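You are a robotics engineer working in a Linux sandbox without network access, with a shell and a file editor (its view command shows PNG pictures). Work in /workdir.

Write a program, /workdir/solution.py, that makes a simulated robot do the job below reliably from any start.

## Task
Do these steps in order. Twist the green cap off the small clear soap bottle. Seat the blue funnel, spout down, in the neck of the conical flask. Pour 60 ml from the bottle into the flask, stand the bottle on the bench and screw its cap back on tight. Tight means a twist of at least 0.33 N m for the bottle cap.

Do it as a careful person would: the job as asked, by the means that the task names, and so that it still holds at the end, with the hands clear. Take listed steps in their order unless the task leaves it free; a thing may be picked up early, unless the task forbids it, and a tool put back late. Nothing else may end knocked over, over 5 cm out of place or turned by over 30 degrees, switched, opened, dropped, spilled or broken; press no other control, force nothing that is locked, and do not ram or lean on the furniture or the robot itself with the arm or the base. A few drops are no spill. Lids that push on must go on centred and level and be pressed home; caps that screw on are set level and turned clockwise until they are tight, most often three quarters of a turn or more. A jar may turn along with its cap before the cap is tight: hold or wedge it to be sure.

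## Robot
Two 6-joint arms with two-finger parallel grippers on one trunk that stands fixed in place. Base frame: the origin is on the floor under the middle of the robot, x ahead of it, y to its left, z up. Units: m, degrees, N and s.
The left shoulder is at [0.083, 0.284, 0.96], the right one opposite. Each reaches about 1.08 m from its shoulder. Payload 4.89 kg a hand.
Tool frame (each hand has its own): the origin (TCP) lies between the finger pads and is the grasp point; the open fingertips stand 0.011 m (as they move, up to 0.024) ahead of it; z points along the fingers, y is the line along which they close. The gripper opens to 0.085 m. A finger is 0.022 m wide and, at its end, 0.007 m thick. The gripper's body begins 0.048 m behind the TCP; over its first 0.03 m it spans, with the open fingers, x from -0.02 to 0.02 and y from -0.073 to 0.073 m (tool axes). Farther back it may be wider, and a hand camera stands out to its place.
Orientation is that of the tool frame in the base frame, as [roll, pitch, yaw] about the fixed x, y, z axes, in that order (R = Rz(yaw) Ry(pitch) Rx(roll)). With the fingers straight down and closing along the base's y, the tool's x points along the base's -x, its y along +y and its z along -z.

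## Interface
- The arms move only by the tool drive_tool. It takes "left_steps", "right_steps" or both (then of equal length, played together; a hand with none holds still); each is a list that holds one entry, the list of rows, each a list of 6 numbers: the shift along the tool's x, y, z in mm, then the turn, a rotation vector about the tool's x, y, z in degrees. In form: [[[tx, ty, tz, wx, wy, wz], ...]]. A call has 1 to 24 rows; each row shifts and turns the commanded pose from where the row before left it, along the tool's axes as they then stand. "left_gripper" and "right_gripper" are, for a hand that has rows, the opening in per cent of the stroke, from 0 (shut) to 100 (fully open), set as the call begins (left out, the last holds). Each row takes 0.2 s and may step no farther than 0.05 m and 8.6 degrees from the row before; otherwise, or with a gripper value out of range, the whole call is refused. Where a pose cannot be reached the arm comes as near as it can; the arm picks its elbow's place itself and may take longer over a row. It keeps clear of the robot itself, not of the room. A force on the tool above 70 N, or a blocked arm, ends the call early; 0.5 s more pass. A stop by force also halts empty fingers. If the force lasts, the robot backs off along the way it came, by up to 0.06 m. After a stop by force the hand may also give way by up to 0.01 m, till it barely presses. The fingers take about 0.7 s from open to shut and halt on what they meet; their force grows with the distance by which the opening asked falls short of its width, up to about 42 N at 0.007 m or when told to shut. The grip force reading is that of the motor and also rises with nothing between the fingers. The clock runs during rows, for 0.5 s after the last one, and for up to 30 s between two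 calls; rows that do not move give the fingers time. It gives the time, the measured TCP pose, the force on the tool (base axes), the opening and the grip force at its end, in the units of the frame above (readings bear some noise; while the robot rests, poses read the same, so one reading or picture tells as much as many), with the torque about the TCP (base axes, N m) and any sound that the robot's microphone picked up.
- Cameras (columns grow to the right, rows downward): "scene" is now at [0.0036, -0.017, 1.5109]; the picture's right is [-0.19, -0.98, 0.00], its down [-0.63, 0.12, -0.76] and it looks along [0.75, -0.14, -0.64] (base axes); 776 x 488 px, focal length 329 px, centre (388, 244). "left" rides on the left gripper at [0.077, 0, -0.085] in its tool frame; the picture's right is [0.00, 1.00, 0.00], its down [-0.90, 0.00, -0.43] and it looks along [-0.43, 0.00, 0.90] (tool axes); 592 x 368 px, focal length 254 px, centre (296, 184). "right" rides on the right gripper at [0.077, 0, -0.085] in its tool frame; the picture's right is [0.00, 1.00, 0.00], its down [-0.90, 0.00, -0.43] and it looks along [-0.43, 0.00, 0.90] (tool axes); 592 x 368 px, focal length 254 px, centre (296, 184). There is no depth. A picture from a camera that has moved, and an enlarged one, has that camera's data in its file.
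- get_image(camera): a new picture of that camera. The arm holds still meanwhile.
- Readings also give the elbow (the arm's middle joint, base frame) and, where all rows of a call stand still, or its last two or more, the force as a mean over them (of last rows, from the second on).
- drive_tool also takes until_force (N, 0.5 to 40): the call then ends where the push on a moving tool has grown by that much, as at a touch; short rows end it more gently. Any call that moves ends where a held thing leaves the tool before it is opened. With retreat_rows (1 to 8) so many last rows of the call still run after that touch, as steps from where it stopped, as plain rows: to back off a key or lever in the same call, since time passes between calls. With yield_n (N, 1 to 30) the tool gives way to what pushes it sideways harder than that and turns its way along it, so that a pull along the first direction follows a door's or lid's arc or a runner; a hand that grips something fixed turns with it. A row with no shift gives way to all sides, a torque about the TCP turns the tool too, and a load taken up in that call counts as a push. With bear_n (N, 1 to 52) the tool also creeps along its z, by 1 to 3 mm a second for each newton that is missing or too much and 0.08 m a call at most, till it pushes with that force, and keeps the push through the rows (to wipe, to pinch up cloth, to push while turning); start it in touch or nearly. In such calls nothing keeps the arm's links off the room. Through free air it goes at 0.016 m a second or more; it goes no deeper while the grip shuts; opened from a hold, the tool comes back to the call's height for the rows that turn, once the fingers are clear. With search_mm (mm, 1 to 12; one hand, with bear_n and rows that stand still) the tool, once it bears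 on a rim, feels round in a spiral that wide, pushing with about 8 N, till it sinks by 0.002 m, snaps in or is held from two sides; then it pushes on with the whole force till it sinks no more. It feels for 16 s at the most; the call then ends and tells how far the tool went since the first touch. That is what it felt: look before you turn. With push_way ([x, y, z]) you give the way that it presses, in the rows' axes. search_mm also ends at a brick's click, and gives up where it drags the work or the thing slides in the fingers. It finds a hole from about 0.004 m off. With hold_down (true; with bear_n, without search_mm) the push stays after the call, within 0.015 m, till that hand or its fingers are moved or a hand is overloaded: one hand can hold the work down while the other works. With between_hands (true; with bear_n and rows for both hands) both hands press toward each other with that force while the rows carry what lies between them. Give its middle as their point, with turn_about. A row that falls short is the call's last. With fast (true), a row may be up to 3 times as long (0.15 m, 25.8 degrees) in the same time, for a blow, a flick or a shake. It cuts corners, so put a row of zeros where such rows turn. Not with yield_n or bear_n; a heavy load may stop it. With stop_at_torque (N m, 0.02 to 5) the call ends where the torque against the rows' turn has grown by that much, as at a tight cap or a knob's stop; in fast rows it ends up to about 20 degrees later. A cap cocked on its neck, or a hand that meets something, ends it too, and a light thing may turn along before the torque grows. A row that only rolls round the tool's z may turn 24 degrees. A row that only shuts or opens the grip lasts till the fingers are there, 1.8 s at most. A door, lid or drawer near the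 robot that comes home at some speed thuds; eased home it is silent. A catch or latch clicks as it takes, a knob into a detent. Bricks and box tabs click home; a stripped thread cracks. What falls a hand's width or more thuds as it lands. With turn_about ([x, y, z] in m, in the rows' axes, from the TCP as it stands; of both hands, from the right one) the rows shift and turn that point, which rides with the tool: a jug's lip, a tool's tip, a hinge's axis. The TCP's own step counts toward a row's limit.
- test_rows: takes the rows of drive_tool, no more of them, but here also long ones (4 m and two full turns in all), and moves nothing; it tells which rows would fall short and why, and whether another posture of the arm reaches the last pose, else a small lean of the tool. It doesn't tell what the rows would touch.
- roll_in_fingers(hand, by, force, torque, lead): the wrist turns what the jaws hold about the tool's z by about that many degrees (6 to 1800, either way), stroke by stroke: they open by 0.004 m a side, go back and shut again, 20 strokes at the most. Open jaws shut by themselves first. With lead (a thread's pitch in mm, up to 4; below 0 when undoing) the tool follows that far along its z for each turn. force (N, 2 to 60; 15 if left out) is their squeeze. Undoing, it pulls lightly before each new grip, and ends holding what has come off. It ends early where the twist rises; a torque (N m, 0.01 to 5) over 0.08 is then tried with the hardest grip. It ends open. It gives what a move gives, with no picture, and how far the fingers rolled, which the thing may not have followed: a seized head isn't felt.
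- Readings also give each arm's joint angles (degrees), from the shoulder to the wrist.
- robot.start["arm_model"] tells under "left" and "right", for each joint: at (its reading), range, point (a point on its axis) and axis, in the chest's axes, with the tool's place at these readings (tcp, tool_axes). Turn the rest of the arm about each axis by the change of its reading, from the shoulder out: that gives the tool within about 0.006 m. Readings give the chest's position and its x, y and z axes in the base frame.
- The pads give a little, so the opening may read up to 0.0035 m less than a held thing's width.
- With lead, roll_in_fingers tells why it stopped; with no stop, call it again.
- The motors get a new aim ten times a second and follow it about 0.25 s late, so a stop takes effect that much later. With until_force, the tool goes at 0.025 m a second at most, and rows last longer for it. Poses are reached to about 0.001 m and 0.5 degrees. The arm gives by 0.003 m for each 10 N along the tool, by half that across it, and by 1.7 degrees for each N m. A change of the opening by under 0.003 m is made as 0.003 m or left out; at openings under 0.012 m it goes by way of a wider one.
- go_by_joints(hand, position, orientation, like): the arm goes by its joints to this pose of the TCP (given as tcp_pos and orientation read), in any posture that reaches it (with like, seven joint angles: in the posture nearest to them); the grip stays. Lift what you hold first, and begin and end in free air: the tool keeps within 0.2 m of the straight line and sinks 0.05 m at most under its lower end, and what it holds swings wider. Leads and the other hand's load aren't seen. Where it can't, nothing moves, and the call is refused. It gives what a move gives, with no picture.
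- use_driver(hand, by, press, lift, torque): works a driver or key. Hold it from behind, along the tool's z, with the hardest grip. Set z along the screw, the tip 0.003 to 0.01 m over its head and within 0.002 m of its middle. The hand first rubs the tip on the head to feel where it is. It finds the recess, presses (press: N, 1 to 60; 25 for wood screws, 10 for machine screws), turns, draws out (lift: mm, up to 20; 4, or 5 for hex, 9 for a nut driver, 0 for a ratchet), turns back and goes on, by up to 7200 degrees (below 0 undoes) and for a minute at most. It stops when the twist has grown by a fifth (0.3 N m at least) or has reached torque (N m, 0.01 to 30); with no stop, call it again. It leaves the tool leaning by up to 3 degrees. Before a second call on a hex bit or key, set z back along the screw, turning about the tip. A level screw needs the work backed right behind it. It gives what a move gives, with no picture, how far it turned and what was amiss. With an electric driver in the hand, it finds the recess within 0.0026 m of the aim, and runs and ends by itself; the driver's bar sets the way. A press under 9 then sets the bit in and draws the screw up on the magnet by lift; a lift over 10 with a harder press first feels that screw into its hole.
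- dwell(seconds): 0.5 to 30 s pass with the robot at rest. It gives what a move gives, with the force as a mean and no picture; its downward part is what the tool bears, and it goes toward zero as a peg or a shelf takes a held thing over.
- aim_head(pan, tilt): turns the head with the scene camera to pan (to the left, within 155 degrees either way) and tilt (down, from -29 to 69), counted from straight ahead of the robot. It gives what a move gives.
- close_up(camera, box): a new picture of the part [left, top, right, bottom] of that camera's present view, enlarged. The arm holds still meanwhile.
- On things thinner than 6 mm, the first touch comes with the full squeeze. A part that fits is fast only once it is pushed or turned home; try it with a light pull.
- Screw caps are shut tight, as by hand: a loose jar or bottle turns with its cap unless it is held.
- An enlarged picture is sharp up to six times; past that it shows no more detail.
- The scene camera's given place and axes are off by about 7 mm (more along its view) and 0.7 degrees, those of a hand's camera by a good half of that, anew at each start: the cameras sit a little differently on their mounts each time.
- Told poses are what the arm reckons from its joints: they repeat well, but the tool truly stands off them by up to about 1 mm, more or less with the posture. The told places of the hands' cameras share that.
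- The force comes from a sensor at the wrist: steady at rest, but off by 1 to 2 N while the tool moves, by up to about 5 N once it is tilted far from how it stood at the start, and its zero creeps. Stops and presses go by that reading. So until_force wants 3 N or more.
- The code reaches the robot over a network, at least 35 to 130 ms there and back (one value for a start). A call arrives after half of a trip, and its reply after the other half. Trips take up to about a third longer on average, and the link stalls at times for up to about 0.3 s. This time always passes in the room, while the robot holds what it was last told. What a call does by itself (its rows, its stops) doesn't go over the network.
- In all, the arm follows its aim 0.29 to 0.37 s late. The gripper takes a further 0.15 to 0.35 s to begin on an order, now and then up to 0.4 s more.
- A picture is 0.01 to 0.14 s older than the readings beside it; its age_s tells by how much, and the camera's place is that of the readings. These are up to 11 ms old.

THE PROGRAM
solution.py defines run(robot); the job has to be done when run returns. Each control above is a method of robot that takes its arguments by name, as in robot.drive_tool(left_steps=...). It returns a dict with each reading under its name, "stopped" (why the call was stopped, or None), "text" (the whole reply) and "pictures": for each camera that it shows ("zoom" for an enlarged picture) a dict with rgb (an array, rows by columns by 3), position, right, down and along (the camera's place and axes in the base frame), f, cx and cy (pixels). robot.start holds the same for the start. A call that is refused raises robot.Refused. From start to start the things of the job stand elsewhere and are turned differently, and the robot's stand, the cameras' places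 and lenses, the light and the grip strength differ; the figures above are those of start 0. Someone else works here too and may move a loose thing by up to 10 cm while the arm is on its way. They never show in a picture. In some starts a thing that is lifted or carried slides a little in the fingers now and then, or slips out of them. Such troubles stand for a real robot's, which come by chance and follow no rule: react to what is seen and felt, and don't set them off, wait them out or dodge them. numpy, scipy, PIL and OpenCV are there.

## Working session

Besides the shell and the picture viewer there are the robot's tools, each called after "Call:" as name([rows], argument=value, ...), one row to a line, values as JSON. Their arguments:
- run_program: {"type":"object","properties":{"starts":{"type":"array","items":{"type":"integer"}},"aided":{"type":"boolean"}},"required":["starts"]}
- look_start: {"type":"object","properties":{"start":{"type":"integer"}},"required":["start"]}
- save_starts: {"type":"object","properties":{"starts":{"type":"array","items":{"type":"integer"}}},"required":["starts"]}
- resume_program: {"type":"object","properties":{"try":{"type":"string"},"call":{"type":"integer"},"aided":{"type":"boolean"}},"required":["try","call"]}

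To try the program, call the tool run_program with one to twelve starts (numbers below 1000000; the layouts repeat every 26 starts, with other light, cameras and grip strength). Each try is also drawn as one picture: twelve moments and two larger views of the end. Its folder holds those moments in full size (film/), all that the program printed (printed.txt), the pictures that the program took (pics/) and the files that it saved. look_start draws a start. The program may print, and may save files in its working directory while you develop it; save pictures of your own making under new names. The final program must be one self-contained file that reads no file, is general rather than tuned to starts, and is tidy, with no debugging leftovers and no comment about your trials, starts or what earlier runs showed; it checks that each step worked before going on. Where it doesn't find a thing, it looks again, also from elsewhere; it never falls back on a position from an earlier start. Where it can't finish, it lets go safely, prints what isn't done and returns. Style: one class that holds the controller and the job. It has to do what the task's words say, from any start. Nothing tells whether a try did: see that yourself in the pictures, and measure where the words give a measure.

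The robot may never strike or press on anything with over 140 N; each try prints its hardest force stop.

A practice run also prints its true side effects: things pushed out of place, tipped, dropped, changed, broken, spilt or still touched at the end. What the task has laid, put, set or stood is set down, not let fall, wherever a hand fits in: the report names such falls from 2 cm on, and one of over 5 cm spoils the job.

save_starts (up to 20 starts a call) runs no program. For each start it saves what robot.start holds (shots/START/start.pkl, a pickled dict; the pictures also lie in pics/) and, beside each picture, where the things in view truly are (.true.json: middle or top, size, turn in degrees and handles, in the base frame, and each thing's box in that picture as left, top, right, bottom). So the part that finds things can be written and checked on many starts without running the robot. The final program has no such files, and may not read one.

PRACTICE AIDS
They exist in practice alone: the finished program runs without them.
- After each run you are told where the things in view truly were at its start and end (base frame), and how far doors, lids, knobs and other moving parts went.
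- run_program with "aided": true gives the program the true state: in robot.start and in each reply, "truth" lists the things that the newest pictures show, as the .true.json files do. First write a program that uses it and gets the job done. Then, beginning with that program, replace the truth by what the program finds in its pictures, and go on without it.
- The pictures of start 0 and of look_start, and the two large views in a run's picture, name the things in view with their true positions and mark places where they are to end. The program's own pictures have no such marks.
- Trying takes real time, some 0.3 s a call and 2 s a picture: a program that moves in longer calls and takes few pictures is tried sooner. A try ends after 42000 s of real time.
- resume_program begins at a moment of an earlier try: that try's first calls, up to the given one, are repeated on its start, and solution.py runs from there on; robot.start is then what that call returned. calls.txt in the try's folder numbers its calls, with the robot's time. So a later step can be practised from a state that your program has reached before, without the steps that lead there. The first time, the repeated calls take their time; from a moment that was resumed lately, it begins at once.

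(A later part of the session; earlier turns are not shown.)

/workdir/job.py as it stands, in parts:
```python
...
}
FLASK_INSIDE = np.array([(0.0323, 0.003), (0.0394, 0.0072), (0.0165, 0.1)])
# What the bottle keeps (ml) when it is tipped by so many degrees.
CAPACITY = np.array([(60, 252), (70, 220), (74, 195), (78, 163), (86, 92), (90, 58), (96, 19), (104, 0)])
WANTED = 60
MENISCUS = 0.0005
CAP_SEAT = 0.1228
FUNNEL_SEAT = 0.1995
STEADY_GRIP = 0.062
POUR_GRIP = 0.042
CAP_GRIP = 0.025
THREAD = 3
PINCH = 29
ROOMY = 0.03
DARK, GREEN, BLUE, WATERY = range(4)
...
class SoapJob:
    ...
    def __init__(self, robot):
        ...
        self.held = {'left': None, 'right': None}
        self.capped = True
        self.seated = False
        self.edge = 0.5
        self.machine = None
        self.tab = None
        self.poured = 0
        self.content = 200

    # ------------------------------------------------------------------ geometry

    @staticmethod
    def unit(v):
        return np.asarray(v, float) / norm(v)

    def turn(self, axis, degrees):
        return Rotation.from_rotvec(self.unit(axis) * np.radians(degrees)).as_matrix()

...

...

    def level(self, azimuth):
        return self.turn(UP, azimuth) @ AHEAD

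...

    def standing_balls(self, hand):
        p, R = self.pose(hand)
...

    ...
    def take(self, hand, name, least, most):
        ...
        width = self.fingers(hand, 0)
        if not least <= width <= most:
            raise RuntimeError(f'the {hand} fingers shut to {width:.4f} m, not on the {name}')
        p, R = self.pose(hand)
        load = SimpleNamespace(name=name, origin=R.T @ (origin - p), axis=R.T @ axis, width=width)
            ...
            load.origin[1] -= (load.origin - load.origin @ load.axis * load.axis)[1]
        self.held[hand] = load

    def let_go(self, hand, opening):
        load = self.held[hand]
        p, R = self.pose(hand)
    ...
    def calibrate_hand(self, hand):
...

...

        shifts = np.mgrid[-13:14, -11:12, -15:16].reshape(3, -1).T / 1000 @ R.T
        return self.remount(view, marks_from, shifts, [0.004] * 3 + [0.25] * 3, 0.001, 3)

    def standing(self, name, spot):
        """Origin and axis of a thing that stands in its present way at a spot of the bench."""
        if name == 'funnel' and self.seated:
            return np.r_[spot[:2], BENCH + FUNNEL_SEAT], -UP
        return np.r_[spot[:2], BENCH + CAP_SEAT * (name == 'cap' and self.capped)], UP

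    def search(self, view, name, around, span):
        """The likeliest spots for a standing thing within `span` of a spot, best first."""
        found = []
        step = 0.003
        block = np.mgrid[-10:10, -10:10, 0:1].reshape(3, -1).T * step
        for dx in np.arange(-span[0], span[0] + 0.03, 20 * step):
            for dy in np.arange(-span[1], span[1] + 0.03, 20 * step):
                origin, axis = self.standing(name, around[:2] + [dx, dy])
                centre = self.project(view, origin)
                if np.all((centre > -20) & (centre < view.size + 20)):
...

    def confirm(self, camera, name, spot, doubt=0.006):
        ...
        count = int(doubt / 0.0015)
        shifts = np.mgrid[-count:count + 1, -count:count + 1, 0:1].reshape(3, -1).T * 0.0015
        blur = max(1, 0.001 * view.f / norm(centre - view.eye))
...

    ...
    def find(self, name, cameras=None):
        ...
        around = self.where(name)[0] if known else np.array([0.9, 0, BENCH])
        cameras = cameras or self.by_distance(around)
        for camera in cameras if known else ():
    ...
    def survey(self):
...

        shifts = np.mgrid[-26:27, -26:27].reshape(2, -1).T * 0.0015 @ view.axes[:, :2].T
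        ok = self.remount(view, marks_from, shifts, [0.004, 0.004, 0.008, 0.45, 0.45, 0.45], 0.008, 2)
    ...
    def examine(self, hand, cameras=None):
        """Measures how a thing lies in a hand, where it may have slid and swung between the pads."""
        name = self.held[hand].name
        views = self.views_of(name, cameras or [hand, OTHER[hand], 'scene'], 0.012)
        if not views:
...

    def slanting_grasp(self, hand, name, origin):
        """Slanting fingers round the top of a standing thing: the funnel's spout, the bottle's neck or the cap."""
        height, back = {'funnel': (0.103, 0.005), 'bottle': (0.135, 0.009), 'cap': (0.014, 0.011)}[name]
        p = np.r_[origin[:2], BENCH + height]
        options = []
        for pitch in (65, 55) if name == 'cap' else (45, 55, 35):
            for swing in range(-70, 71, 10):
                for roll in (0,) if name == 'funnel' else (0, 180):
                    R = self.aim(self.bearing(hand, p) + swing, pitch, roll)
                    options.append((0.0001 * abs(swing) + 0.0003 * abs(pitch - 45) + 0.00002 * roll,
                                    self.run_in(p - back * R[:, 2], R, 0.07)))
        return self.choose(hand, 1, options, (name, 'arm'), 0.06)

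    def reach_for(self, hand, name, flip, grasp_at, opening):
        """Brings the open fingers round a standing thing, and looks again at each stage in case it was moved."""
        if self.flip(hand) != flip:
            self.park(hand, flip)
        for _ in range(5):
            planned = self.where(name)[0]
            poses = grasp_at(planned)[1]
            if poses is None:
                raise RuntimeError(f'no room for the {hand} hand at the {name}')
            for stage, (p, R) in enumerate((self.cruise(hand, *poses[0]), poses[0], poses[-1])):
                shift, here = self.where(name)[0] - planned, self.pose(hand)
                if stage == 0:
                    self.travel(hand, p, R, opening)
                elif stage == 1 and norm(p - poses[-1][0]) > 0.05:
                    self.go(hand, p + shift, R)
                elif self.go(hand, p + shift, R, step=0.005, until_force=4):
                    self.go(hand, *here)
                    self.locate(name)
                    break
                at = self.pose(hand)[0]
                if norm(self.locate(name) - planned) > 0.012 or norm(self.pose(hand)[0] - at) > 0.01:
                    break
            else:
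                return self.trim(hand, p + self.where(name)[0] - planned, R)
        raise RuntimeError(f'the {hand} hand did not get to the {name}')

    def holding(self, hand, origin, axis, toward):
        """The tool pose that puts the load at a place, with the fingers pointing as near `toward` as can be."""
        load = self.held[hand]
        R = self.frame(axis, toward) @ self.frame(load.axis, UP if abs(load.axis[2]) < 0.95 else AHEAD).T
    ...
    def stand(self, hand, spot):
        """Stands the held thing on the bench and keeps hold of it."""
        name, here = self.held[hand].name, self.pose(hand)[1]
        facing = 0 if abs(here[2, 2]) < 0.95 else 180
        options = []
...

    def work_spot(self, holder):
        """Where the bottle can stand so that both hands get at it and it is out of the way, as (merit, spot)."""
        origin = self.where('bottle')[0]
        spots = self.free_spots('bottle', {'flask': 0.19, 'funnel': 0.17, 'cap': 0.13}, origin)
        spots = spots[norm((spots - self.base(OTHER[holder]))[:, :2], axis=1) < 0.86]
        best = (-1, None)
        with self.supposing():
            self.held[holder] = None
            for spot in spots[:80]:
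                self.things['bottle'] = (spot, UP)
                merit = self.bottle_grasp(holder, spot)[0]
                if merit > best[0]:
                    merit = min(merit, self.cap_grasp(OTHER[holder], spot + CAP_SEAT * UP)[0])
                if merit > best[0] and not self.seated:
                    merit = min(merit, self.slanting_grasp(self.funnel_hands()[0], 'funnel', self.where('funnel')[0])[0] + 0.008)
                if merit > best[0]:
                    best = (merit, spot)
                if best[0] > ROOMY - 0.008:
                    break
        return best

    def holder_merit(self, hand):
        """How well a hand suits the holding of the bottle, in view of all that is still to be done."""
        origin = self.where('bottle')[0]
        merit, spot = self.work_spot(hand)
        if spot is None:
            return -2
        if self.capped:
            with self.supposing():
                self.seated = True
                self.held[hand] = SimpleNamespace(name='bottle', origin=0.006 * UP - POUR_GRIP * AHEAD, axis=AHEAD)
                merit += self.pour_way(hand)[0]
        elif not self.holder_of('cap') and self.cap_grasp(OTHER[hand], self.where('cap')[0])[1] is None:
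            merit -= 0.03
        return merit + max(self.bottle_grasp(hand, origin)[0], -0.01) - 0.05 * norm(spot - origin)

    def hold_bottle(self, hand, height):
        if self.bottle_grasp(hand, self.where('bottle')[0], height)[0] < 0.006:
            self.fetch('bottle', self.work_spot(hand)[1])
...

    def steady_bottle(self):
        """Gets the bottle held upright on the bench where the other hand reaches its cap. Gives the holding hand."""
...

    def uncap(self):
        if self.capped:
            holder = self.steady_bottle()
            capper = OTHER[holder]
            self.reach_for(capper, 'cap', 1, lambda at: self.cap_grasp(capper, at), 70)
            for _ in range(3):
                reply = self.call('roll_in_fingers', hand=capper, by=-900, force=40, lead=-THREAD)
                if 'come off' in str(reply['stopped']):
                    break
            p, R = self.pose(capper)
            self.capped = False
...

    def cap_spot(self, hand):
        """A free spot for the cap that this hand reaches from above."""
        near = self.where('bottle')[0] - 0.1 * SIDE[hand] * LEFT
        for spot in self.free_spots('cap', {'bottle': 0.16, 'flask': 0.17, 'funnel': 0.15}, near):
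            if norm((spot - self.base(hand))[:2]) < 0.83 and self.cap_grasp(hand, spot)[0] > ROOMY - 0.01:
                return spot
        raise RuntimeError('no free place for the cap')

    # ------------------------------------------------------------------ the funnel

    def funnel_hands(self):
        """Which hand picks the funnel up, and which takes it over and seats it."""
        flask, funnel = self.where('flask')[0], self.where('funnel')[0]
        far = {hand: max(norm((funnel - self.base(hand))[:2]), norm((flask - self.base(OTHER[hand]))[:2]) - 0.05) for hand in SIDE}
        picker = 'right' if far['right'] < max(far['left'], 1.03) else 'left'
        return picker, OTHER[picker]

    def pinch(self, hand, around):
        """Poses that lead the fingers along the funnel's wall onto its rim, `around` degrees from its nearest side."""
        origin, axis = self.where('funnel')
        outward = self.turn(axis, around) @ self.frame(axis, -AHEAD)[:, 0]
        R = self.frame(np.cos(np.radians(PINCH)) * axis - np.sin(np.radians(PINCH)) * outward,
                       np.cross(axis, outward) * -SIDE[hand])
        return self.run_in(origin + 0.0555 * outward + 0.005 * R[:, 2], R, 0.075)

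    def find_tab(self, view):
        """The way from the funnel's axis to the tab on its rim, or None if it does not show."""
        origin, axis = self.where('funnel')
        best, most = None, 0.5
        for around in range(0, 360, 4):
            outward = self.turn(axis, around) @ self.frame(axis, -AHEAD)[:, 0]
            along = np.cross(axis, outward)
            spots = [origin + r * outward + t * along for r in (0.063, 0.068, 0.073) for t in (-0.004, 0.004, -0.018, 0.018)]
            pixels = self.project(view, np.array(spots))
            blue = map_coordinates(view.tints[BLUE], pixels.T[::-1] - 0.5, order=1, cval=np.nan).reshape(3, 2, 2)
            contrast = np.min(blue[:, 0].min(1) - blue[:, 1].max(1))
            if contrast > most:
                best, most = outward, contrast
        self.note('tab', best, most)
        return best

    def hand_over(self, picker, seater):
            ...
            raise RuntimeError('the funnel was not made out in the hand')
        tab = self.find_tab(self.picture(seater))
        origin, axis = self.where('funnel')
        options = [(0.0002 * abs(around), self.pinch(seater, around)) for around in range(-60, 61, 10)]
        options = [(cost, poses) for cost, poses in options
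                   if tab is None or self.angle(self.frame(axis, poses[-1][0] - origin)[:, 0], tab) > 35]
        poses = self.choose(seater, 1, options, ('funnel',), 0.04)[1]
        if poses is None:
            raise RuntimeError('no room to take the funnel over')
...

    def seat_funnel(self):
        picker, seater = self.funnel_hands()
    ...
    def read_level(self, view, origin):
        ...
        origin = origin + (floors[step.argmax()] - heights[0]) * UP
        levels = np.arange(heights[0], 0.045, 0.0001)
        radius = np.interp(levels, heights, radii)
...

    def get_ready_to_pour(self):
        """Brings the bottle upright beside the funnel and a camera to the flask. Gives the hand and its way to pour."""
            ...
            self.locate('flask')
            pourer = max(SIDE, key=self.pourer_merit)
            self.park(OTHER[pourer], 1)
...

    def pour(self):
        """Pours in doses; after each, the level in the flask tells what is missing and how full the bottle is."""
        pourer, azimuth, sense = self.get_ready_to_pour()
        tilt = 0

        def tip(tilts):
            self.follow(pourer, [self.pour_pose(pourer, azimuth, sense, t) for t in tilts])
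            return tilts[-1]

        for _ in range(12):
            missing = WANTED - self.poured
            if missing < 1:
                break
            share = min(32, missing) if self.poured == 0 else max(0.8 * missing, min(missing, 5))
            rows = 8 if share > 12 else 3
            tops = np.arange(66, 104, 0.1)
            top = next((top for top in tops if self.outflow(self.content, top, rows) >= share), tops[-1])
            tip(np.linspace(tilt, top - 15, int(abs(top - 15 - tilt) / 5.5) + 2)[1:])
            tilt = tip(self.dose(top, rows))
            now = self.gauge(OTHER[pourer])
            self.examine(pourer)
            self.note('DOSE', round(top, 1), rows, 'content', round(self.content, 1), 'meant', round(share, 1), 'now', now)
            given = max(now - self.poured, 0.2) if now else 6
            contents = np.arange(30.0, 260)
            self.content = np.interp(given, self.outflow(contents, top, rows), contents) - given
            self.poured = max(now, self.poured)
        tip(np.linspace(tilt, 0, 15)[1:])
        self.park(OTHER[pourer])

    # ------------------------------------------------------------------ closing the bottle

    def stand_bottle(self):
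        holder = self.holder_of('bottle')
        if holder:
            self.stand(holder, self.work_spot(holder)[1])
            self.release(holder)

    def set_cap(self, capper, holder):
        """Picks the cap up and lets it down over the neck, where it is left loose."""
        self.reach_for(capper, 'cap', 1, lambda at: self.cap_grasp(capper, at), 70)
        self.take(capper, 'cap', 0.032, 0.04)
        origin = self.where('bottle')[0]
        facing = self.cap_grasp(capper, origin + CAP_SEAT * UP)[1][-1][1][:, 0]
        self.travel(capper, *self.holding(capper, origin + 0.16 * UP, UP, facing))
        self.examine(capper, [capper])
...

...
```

View /workdir/tmp/m.png

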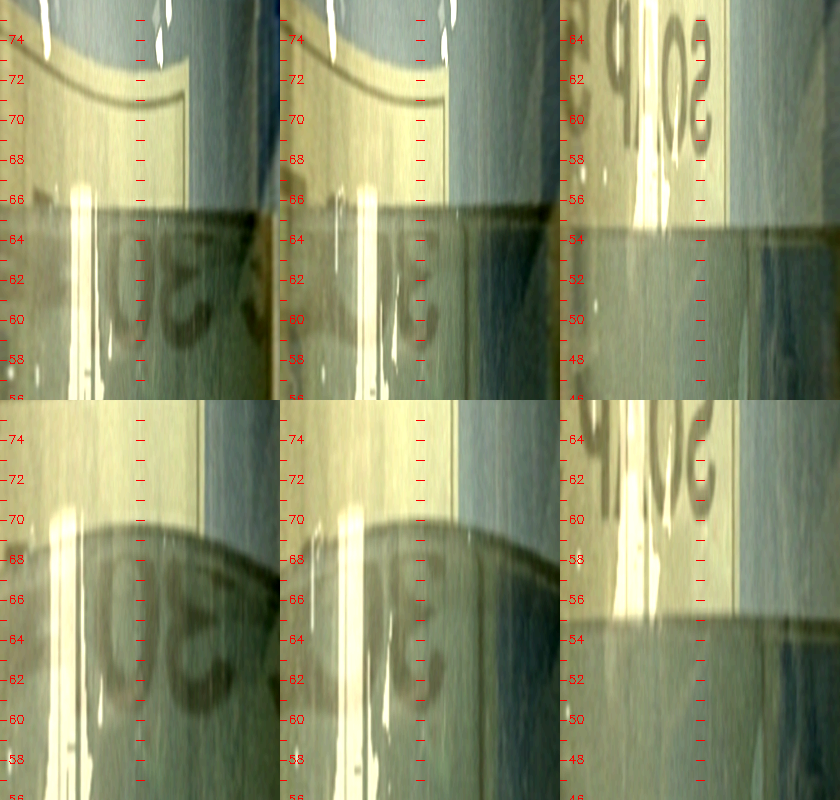

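View /workdir/tmp/m2.png

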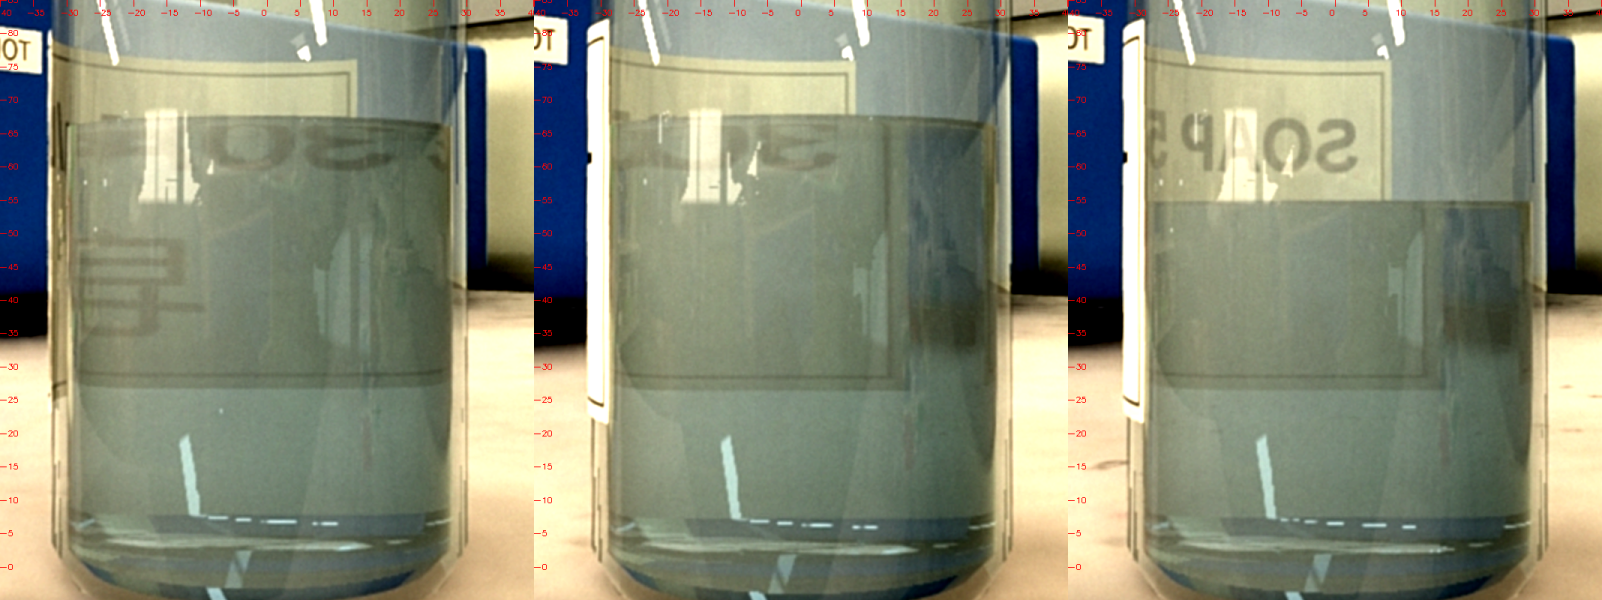

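```bash
cd /workdir; for r in 009_start13 011_start13 014_start13 016_start13 017_start13; do ls -la --time-style=full-iso runs/$r/pics 2>/dev/null| awk 'NR>3{print $7}' | sort | sed -n '1p;$p' | cut -c1-8 | xargs echo $r; done; ls runs; ls runs/017_start13; cat fake.py; cat runs/017_start13/printed.txt | tail -5
```

```text
009_start13 00:00:00 00:00:00
011_start13 00:00:00 00:00:00
014_start13 00:00:00 00:00:00
016_start13 00:00:00 00:00:00
017_start13 00:00:00 00:00:00
003_start0
004_start0
005_start13
006_start13
007_start1
007_start11
007_start15
007_start16
007_start20
007_start21
007_start23
007_start24
007_start5
007_start6
007_start8
007_start9
008_start0
008_start15
008_start20
008_start21
008_start23
008_start8
009_start13
009_start20
009_start4
010_start13
011_start13
012_start13
013_start13
014_start13
015_start13
016_start13
017_start13
calls.txt
film
film.png
log.txt
meta.pkl
pics
printed.txt
solution.py
state_failed.pkl
"""Kinematic stand-in: checks planning only."""
import sys, pickle, json, glob, time, traceback
import warnings; warnings.simplefilter("ignore")
from job import *
np.set_printoptions(suppress=True, precision=3, linewidth=200)
class Robot:
    class Refused(Exception): pass
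def truth(s):
    t = json.load(open(glob.glob(f'/workdir/shots/{s}/pics/*scene.true.json')[0]))
    t = t if isinstance(t, list) else t.get('things', t)
    return {x['name']: x for x in t}
class Fake(SoapJob):
    def __init__(s, n, rng=None, verbose=False):
        r = Robot(); r.start = pickle.load(open(f'/workdir/shots/{n}/start.pkl', 'rb'))
        super().__init__(r); s.read = dict(r.start); s.t = 0; s.verbose = verbose; s.least = 1; s.rng = rng
        T = truth(n)
        for k, v in (('bottle', 'soap bottle'), ('funnel', 'funnel'), ('flask', 'conical flask')):
            s.things[k] = (np.r_[T[v]['centre'][:2], BENCH], UP)
        s.edge, *m = pickle.load(open('/workdir/tmp/bench.pkl', 'rb'))[n]; s.machine = np.array(m)
        if rng is not None:
            for _ in range(100):
                k = rng.choice(list(s.things)); a = rng.uniform(0, 6.28); o = s.things[k][0]+rng.uniform(0.05, 0.1)*np.array([np.cos(a), np.sin(a), 0])
                rad = dict(bottle=.031, funnel=.07, flask=.042)
                if o[0] > s.edge+rad[k] and norm(np.maximum(s.machine-o[:2], 0)) > rad[k]+0.02 and all(norm(o-s.things[j][0]) > rad[k]+rad[j]+0.02 for j in s.things if j != k):
                    s.things[k] = (o, UP); s.moved = (k, o); break
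        for h in SIDE: s.place(h, *s.lookout(h, 1), 1)
    def place(s, h, p, R, flip):
        a = s.posture(h, p, R, flip)
        s.read[h+'_tcp_pos'] = list(p); s.read[h+'_orientation'] = list(Rotation.from_matrix(R).as_euler('xyz', degrees=True)); s.read[h+'_joint angles'] = list(a.joints)
        return a
    def note(s, *w):
        if s.verbose: print('   #', *w)
    def call(s, control, **a):
        stopped = None
        if control == 'drive_tool':
            for h in SIDE:
                if h+'_steps' not in a: continue
                rows = a[h+'_steps'][0]; s.t += 0.2*len(rows)+0.6
                if h+'_gripper' in a:
                    w = a[h+'_gripper']*0.00085
                    if w == 0:
                        p, R = s.pose(h)
                        w = 0.037 if R[2, 2] < -0.98 else 0.0605 if s.flip(h) < 0 else 0.002 if p[2] > 1 else 0.012 if norm((p-s.where('funnel')[0])[:2]) < 0.03 else 0.037
                    s.read[h+'_width'] = w
                for row in rows:
                    assert norm(row[:3]) <= 50 and (norm(row[3:]) <= 8.6 or (norm(row[:5]) < 1e-6 and abs(row[5]) <= 24)), row
                    p, R = s.pose(h); q0 = np.array(s.read[h+'_joint angles'])
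                    arm = s.place(h, p+R@row[:3]/1000, R@Rotation.from_rotvec(row[3:], degrees=True).as_matrix(), s.flip(h))
                    if not arm.fits: raise RuntimeError(f'FAKE unreachable {h} {s.pose(h)[0]} {arm.joints}')
                    if abs(arm.joints-q0).max() > 30: raise RuntimeError(f'FAKE jump {h} {q0} {arm.joints}')
                    if 'until_force' in a:
                        s.t += max(0, norm(row[:3])/25-0.2)
                        if s.held[h] and norm(row[:3]) < 1.01 and norm(row[:3]) > 0.5:
                            n = s.held[h].name; z = s.where(n)[0][2]
                            if z <= BENCH+{'funnel': FUNNEL_SEAT, 'bottle': 0, 'cap': 0 if z < 0.85 else CAP_SEAT+0.008}[n]: stopped = 'touch'; break
                if s.verbose: print(h, len(rows), np.array(s.read[h+'_tcp_pos']), np.array(s.read[h+'_joint angles']).round(), [f.name for f in traceback.extract_stack()[-5:-2]])
        elif control == 'go_by_joints':
            s.place(a['hand'], np.array(a['position']), Rotation.from_euler('xyz', a['orientation'], degrees=True).as_matrix(), np.sign(a['like'][5])); s.t += 4
        elif control == 'roll_in_fingers':
            h = a['hand']; p, R = s.pose(h); q = s.read[h+'_joint angles'][6]
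            s.place(h, p-0.008*UP*np.sign(a['by']), R@s.turn(UP, SIDE[h]*(160*np.sign(a['by'])*SIDE[h]-q)), 1); s.t += 33
            stopped = 'it has come off' if a['by'] < 0 else 'twist'
        return dict(s.read, stopped=stopped, text='')
    def find(s, *a, **k): s.t += 0.3; return True
    def examine(s, *a, **k): s.t += 0.6; return 1
    def take(s, h, n, *a): s.log = getattr(s, 'log', '')+f' {h[0]}:{n}'; return super().take(h, n, *a)
    def picture(s, *a, **k): return None
    def find_tab(s, *a):
        return s.turn(s.where('funnel')[1], (s.rng or np.random.default_rng(0)).uniform(0, 360))@AHEAD
    def choose(s, *a, **k):
        r = super().choose(*a, **k); s.last = r[0]; return r
if __name__ == '__main__':
    steps = sys.argv[1].split(','); starts = eval(sys.argv[2]); seeds = eval(sys.argv[3]) if len(sys.argv) > 3 else [None]
    bad = 0
    for n in starts:
        for seed in seeds:
            f = Fake(n, None if seed is None else np.random.default_rng(seed*100+n), len(sys.argv) > 4); t = time.process_time(); out = []
            try:
                for st in steps:
                    getattr(f, st)(); out.append(f'{st} {f.t:.0f}s')
                if seed is None: print(n, out, {k: f.where(k)[0][:2] for k in ('bottle', 'cap')}, f.log, f'cpu {time.process_time()-t:.1f}')
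            except RuntimeError as e:
                bad += 1; print(n, seed, 'FAIL', st, e, getattr(f, 'moved', ''), [x.name for x in traceback.extract_tb(e.__traceback__)][1:5])
    print('bad', bad)
FAILED RuntimeError('the bottle slipped out of the left hand')
```

```bash
cd /workdir && python lg.py 009_start20 0 400 | tail -22 | cut -c1-260; ls runs/009_start20 runs/009_start20/film; python lg.py 014_start13 180 260 | cut -c1-420 | tail -22
```

```text
50 {right: 7} t=95.7 p=[0.7188,-0.0591,0.8933] F=[-0.4,-0.2,-0.1] T=[0.03,-0.05,0.01] w=0.0108/1.7 q=[68.6,107.7,89.9,-10.5] >> [heard: thud,stopped in row 6 (right hand): the held thing left the tool; the commanded pose is now the measured one]
50    # Traceback (most recent call last):
  File "solution.py",line 7,in run
    getattr(d,step)(); d.save(step)
    ~~~~~~~~~~~~~~~~^^
  File "/workdir/job.py",line 934,in uncap
    self.stand(capper,self.cap_spot(capper))
    ~~~~~~~~~~^^^^^^^^^^^^^^^^^^^^^^^^^^^^^^^
  File "/workdir/job.py",line 835,in stand
    self.travel(hand,*poses[0])
    ~~~~~~~~~~~^^^^^^^^^^^^^^^^^
  File "/workdir/job.py",line 341,in travel
    self.follow(hand,best,opening)
    ~~~~~~~~~~~^^^^^^^^^^^^^^^^^^^^^
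  File "/workdir/job.py",line 290,in follow
    self.check_loads()
    ~~~~~~~~~~~~~~~~^^
  File "/workdir/job.py",line 305,in check_loads
    raise RuntimeError(fthe {load.name} slipped out of the {hand} hand)
RuntimeError: the cap slipped out of the right hand

50    # STATE failed at call 50
runs/009_start20:
calls.txt
film
film.png
log.txt
meta.pkl
pics
printed.txt
solution.py
state_failed.pkl
state_survey.pkl

runs/009_start20/film:
00_0s.png
01_6s.png
02_7s.png
03_13s.png
04_19s.png
05_25s.png
06_30s.png
07_37s.png
08_44s.png
09_85s.png
10_94s.png
11_96s.png
```

```bash
cd /workdir && tail -3 runs/009_start20/calls.txt | cut -c1-200; grep -n "search_mm" -A3 runs/014_start13/log.txt | cut -c1-600 | tail -8; cat > solution.py <<'E'
import sys; sys.path.insert(0, '/workdir')
from dev import *
def run(robot):
    d = Dev(robot, '/workdir/runs/009_start20/state_failed.pkl')
    try:
        d.call('dwell', seconds=1.5)
        d.fingers('right', 100)
        d.things['cap'] = (np.r_[d.things['cap'][0][:2], BENCH], UP)
        d.park('right')
        d.locate('cap'); o = d.where('cap')[0]
        d.close_up('scene', o, 0.03)
        d.close_up('right', o, 0.03)
        for pitch, dist, az in ((90, 0.12, 30), (65, 0.12, 30), (65, 0.12, 80), (55, 0.12, -20)):
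            R = d.aim(az, pitch)
            d.travel('right', o-dist*R[:, 2], R)
            d.close_up('right', o+0.008*UP, 0.03)
    except Exception as e:
        print('FAILED', repr(e)); d.note(traceback.format_exc()); d.save('failed')
E
```

```text
48 88.4 s close_up
49 93.9 s drive_tool
50 95.7 s drive_tool
116-175    # Traceback (most recent call last):
117-  File "solution.py", line 9, in run
118-    d.recap(); d.save('recap')
--
124:    self.follow(capper, [self.pose(capper)] * 4, bear_n=8, search_mm=6)
125-    ~~~~~~~~~~~^^^^^^^^^^^^^^^^^^^^^^^^^^^^^^^^^^^^^^^^^^^^^^^^^^^^^^^^
126-  File "/workdir/job.py", line 318, in follow
127-    raise RuntimeError(f'the {hand} arm stopped: {stopped}')
```

Call:
resume_program(try="009_start20", call=50, aided=true)

```text
start 20: the program ran to its end; ended at 118 s after 14 calls; force stops 0; side effects: soap bottle/cap tipped; soap bottle is still touched; picture: runs/018_start20/film.png
truly, at the start (base frame, m): soap bottle middle [0.898, 0.269, 0.869], turned 99.0 degrees; funnel middle [0.963, -0.358, 0.862], turned -119.0 degrees; conical flask middle [0.953, 0.142, 0.867], turned 96.0 degrees; heat press tester power switch middle [0.895, 0.51, 0.97], turned to -7.0 degrees (shut -7.0, open 7.0); bottle cap middle [0.898, 0.269, 0.932], turned 99.0 degrees
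truly, at the end (base frame, m): soap bottle middle [0.737, 0.1, 0.869], turned 73.0 degrees; funnel middle [0.963, -0.358, 0.862], turned -119.0 degrees; conical flask middle [0.953, 0.142, 0.867], turned 96.0 degrees; bottle cap middle [0.727, -0.062, 0.809], turned -78.0 degrees
truly, parts that move: heat press tester power switch turns from -7 (shut) to 7 (open) degrees: -7 at the start, -7 to -7 on the way, -7 at the end; heat press tester start button slides from 0 (shut) to 4 (open) mm: -0 at the start, -0 to -0 on the way, -0 at the end; heat press tester heat dial turns from 0 (shut) to 160 (open) degrees: 0 at the start, 0 to 0 on the way, 0 at the end; heat press tester hot plate lid turns from 0 (shut) to 100 (open) degrees: -0 at the start, -0 to -0 on the way, -0 at the end; heat press tester hot plate slides from 0 (shut) to 8 (open) mm: -0 at the start, -0 to -0 on the way, -0 at the end
```

```bash
cd /workdir; python lg.py 018_start20 | cut -c1-200; python mont.py tmp/m.png 3 500 $(ls runs/018_start20/pics/*zoom.png | tail -6)
```

```text
51 dwell {seconds: 1.5}
52 {right: 2,right_g: 100} t=99.8 p=[0.7185,-0.0593,0.8931] F=[-0.1,0.0,-0.1] T=[0.01,-0.01,0.01] w=0.0848/0.0 q=[68.7,107.7,89.9,-10.6]
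53 {right: 15} t=103.5 p=[0.5503,-0.3592,1.2005] F=[2.2,-0.3,-1.3] T=[0.07,0.13,0.17] w=0.0848/0.1 q=[118.9,125.6,50.6,-47.5]
54 cu left -> 066 T: bottle [0.737,0.1,0.869] y73.0 t0; funnel [0.963,-0.358,0.862] y-119.0 t0; flask [0.953,0.142,0.867] y96.0 t0; cap [0.727,-0.062,0.809] y-78.0 t180
54    # confirm left cap [ 0.7276 -0.0626  0.8   ] 1.0
55 cu scene -> 067 T: bottle [0.737,0.1,0.869] y72.0 t0
56 cu right -> 068
57 {right: 14} t=107.2 p=[0.7288,-0.0633,0.919] F=[0.6,-0.2,-0.2] T=[0.03,0.09,0.01] w=0.0848/0.1 q=[68.4,108.6,90.3,-11.9]
58 cu right -> 071
59 {right: 8} t=109.6 p=[0.6833,-0.0887,0.9093] F=[0.7,0.3,-0.5] T=[-0.04,0.08,0.02] w=0.0848/0.0 q=[102.0,153.4,83.5,-13.8]
60 cu right -> 073 T: bottle [0.737,0.101,0.869] y73.0 t0
61 {right: 13} t=113.0 p=[0.7189,-0.1128,0.9082] F=[1.9,-0.3,-0.8] T=[0.09,0.27,0.15] w=0.0848/0.1 q=[89.4,129.2,65.9,-72.0]
62 cu right -> 076 T: bottle [0.737,0.1,0.869] y73.0 t0
63 {right: 22} t=118.1 p=[0.6631,-0.0389,0.8984] F=[-0.3,-1.2,0.3] T=[0.12,0.01,0.11] w=0.0848/0.1 q=[97.1,155.3,116.5,44.4]
64 cu right -> 078
```

View /workdir/tmp/m.png

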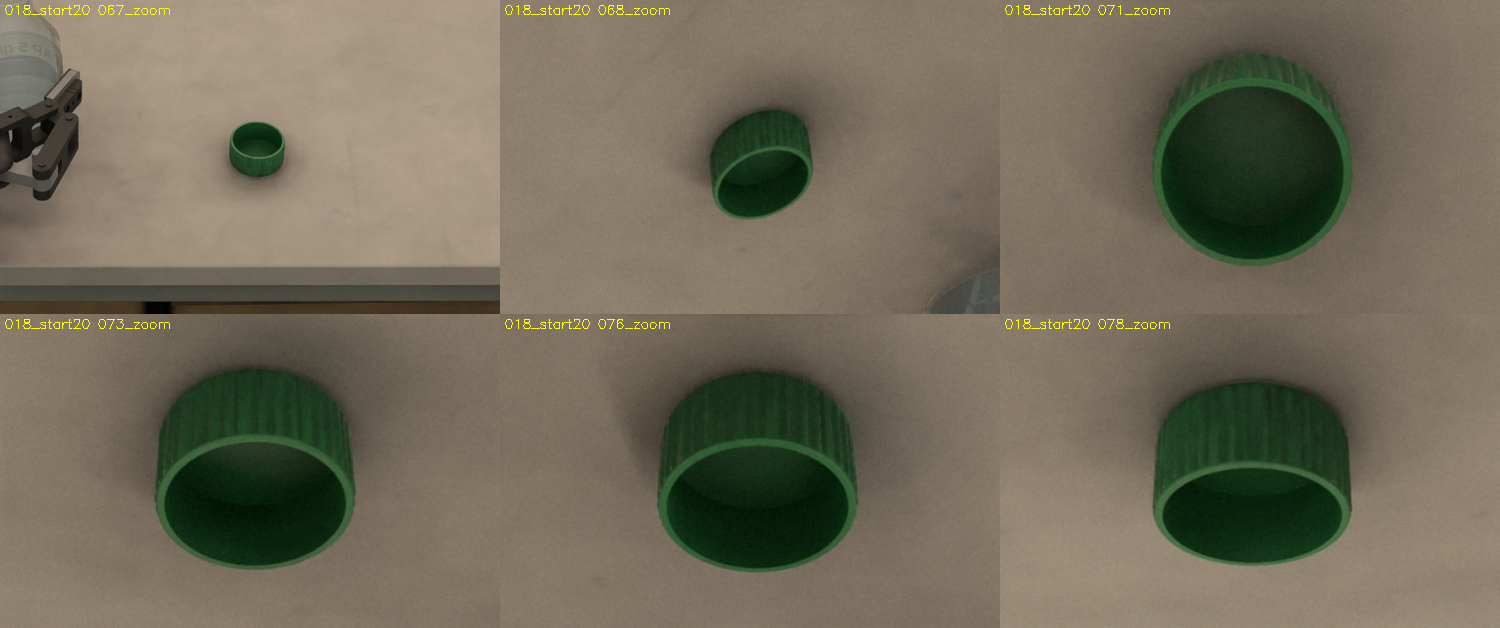

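```bash
cd /workdir && cp job.py tmp/job_before_recover.py && cat > t.py <<'E'
from ed import Ed
with Ed() as e:
    e.rep("""WANTED = 60
MENISCUS = 0.0005
""", """WANTED = 60
# Less than this (ml) lies in the flask as drops and shows no level. A pool's edge stands this far (m) above its level.
PUDDLE = 20
MENISCUS = 0.002
""")
    e.rep("THREAD = 3\n", "THREAD = 3\nTIGHT = 0.5\n")
    e.rep("""        self.capped = True
        self.seated = False
        self.edge = 0.5
""", """        self.astray = set()
        self.fallen = {}
        self.capped = True
        self.tight = False
        self.seated = False
        self.edge = 0.5
""")
    e.rep("""        self.poured = 0
        self.content = 200
""", """        self.poured = 0
        self.doses = []
        self.content = 250
""")
    e.rep("self.check_loads()\n", "self.check_loads(stopped or '')\n")
    e.fn('check_loads', '''
    def check_loads(self, stopped):
        for hand, load in self.held.items():
            gone = 'left the tool' in stopped and f'({hand} hand)' in stopped
            if load and (gone or self.read[hand + '_width'] < load.width - 0.004):
                self.things[load.name] = self.where(load.name)
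                self.held[hand] = None
                self.astray.add(load.name)
                raise RuntimeError(f'the {load.name} slipped out of the {hand} hand')
''')
    e.rep("""        if not least <= width <= most:
            raise""", """        if not least <= width <= most:
            self.astray.add(name)
            raise""")
    e.rep("""        self.held[hand] = load

""", """        self.held[hand] = load
        self.fallen.pop(name, None)

""")
    e.fn('standing', '''
    def standing(self, name, spot):
        """Origin and axis of a thing that rests in its present way at a spot of the bench."""
        if name == 'funnel' and self.seated:
            return np.r_[spot[:2], BENCH + FUNNEL_SEAT], -UP
        height, axis = self.fallen.get(name, (CAP_SEAT * (name == 'cap' and self.capped), UP))
        return np.r_[spot[:2], BENCH + height], axis

    def resting(self, name, spot):
        """The origins and axes with which a thing can rest on the bench, its middle over a spot."""
        ways = [(0, UP)] + [(0.017, -UP)] * (name == 'cap')
        if name in LYING:
            ways += [(LYING[name][0], self.aim(azimuth, LYING[name][1])[:, 2]) for azimuth in range(0, 360, 15)]
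        return [(np.r_[spot[:2] - axis[:2] * SHAPES[name][-1][1] / 2, BENCH + height], axis) for height, axis in ways]
''')
    e.rep("FLASK_INSIDE =", "# A thing on its side: the height of its origin and the slope of its axis.\nLYING = {'cap': (0.01835, 0), 'funnel': (0.0547, 23.5)}\nFLASK_INSIDE =")
    e.fn('locate', '''
    def vantages(self):
        """Yields cameras to look with: as they are, then with the free arms drawn back, then from over the bench."""
        yield None
        free = [hand for hand in SIDE if not self.held[hand]]
        for hand in free:
            self.park(hand)
        yield None
        for hand in free:
            p, R = self.pose(hand)
            self.travel(hand, p + [0.12, 0.28 * SIDE[hand], 0], self.turn(UP, -25 * SIDE[hand]) @ R)
            yield [hand]
            self.park(hand)

    def mark(self, name):
        """The thing that best shows where this one is."""
        return 'cap' if name == 'bottle' and self.capped else name

    def locate(self, name):
        if not any(self.find(self.mark(name), cameras) for cameras in self.vantages()):
            raise RuntimeError(f'the {name} was not found')
        return self.where(name)[0]

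    def review(self, target, point):
        """Looks again at the other things that stand round a point; tells whether one of them was moved."""
        moved = False
        for name in list(self.things):
            before = self.where(name)[0]
            borne = self.holder_of(name) or {'cap': self.capped, 'funnel': self.seated}.get(name)
            if not borne and target not in (name, self.mark(name)) and norm((before - point)[:2]) < 0.25:
                self.find(self.mark(name), [c for c in self.by_distance(before) if not self.hidden(c, self.middle(name))][:2])
                moved |= norm(self.where(name)[0] - before) > 0.012
        return moved
''')
    e.fn('examine', '''
    def likeliest(self, name, views, guesses, shifts, grain, stiffness=0):
        """Tries guesses (cost, origin, axis) at all the shifts; gives the best as (score, origin, axis)."""
        best = (-np.inf, None, None)
        for cost, origin, axis in guesses:
            scores = -cost - stiffness * norm(shifts, axis=1)
            for view in views:
                blur = max(1, 0.65 * grain * view.f / norm(origin - view.eye))
                scores += self.scan(view, self.outline(name, origin, axis, view.eye), shifts, blur) / len(views)
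            if scores.max() > best[0]:
                best = (scores.max(), origin + shifts[scores.argmax()], axis)
        return best

    def examine(self, hand, cameras=None):
        """Measures how a thing lies in a hand, where it may have slid and swung between the pads."""
        name = self.held[hand].name
        views = self.views_of(name, cameras or [hand, OTHER[hand], 'scene'], 0.012)
        if not views:
            return False
        origin, axis = self.where(name)
        p, R = self.pose(hand)
        swings = [(abs(swing), self.turn(R[:, 1], swing)) for swing in range(-20, 21, 2)]
        guesses = [(0.004 * swing, p + turned @ (origin - p), turned @ axis) for swing, turned in swings]
        best = self.likeliest(name, views, guesses, self.grid(8, 0, 8) * 0.002 @ R.T, 0.002, 5)
        *found, share = self.refine(name, views, *best[1:], 0.002, 1.5)
        self.note('examine', name, (R.T @ (found[0] - origin)).round(4), round(self.angle(axis, found[1]), 1), round(best[0], 2))
        if share > 0.4:
            self.put(name, *found)
        return share > 0.4

    def perched(self, name, origin, axis, rise):
        """Measures a thing that should sit on another, perhaps askew or up to `rise` too high. None if it is not there."""
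        with self.supposing():
            self.things[name] = (origin, axis)
            views = self.views_of(name, self.mount, 0.016)
        if not views:
            return None
        pivot = origin + axis * SHAPES[name][-1][1] / 2
        leans = [(np.hypot(x, y), self.turn([x, y, 1e-6], np.hypot(x, y))) for x, y, _ in self.grid(2, 2, 0) * 6]
        guesses = [(0.003 * lean, pivot + turned @ (origin - pivot), turned @ axis) for lean, turned in leans]
        best = self.likeliest(name, views, guesses, self.grid(3, 3, 1 + round(rise / 0.004)) * 0.002 + rise / 2 * UP, 0.002, 3)
        *found, share = self.refine(name, views, *best[1:], 0.002, 2)
        return found if share > 0.5 else None

    def hollow(self, views, origin, axis):
        """Whether the cap's open end is the one that this axis points to: it shows a light rim round a dark inside."""
        view = max(views, key=lambda v: abs(self.unit(v.eye - origin) @ axis))
        facing = (view.eye - origin) @ axis > 0
        x, y, _ = self.frame(axis, view.eye - origin).T
        around = np.radians(np.linspace(-70, 70, 15))[:, None, None]
        rings = origin + 0.017 * facing * axis + np.arange(0.012, 0.0185, 0.0005)[:, None] * (np.cos(around) * x + np.sin(around) * y)
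        dark = np.median(map_coordinates(view.tints[DARK], self.project(view, rings).T[::-1] - 0.5, order=1, mode='nearest'), axis=1)
        self.note('hollow', view.name, facing, dark.round(1))
        return (np.median(dark[:7]) - dark[8:].min() > 2.5) == facing

    def trace(self, name, cameras):
        """Searches the bench for a thing that may lie in any way, and notes how it lies."""
        for camera in cameras or ['scene']:
            view = self.overview() if camera == 'scene' else self.picture(camera)
            tiles = [tile for tile in self.grid(2, 4, 0) * 0.12 + [self.edge + 0.27, 0, BENCH]
                     if np.all(abs(self.project(view, tile) - view.centre) < view.size * 0.6)]
            found = [self.likeliest(name, [view], [(0, *rest) for rest in self.resting(name, tile)], self.grid(15, 15, 0) * 0.004, 0.004)
                     for tile in tiles]
            for _, *rest in sorted(found, key=lambda item: -item[0])[:3]:
                self.things[name] = rest
                views = self.views_of(name, self.mount, 0.015)
                if not views:
                    continue
                guesses = [(0, *rest) for rest in self.resting(name, self.middle(name))]
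                _, *rest = self.likeliest(name, views, guesses, self.grid(7, 7, 0) * 0.002, 0.002)
                origin, axis, share = self.refine(name, views, *rest, 0.002, 4)
                if share > 0.55:
                    if abs(axis[2]) > 0.9:
                        origin, axis = np.r_[origin[:2], rest[0][2]], rest[1]
                    if name == 'cap' and self.hollow(views, origin, axis):
                        origin, axis = origin + 0.017 * axis, -axis
                    self.things[name] = (origin, axis)
                    if axis[2] < 0.9:
                        self.fallen[name] = (origin[2] - BENCH, axis)
                    return True
        return False

    def retrieve(self, name):
        """Finds out where and how a thing has come to rest that got away from a hand."""
        self.fallen.pop(name, None)
        self.doubt.clear()
        self.things[name] = self.standing(name, self.where(name)[0])
        if name not in LYING:
            return self.locate(name)
        if name == 'cap':
            found = self.perched(name, self.locate('bottle') + CAP_SEAT * UP, UP, 0.016)
            if found:
                self.fallen[name] = (found[0][2] - BENCH, UP)
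                self.things[name] = (found[0], UP)
        else:
            found = self.seated = self.perched(name, self.locate('flask') + FUNNEL_SEAT * UP, -UP, 0) is not None
        if not found and not any(self.trace(name, cameras) for cameras in self.vantages()):
            raise RuntimeError(f'the {name} was not found again')
''')
    e.rep('''    def level(self, azimuth):''', '''    @staticmethod
    def grid(x, y, z):
        return np.mgrid[-x:x + 1, -y:y + 1, -z:z + 1].reshape(3, -1).T

    def level(self, azimuth):''')
    e.rep("np.mgrid[-13:14, -11:12, -15:16].reshape(3, -1).T / 1000", "self.grid(13, 11, 15) / 1000")
    e.rep("np.mgrid[-10:10, -10:10, 0:1].reshape(3, -1).T * step", "self.grid(10, 10, 0) * step")
    e.rep("np.mgrid[-count:count + 1, -count:count + 1, 0:1].reshape(3, -1).T * 0.0015", "self.grid(count, count, 0) * 0.0015")
    e.rep("np.mgrid[-26:27, -26:27].reshape(2, -1).T * 0.0015 @ view.axes[:, :2].T", "self.grid(26, 26, 0) * 0.0015 @ view.axes.T")
    e.rep("cameras = cameras or self.by_distance(around)", "cameras = self.by_distance(around) if cameras is None else cameras")
    e.fn('slanting_grasp', '''
    def slanting_grasp(self, hand, name, origin):
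        """Slanting fingers round the slim end of a thing: the funnel's spout, a neck or the cap."""
        origin, axis = self.standing(name, origin)
        heading = np.degrees(np.arctan2(axis[1], axis[0]))
        if abs(axis[2]) > 0.9:
            height, back, pitches = {'funnel': (0.103, 0.005, (45, 55, 35)), 'bottle': (0.135, 0.009, (45, 55, 35)),
                                     'flask': (0.12, 0.005, (45, 55, 35)), 'cap': (0.017, 0.013, (55, 65))}[name]
            p = np.r_[origin[:2], BENCH + height]
            ways = [(0.0001 * abs(swing), self.bearing(hand, p) + swing, pitch) for swing in range(-70, 71, 10) for pitch in pitches]
        elif name == 'funnel':
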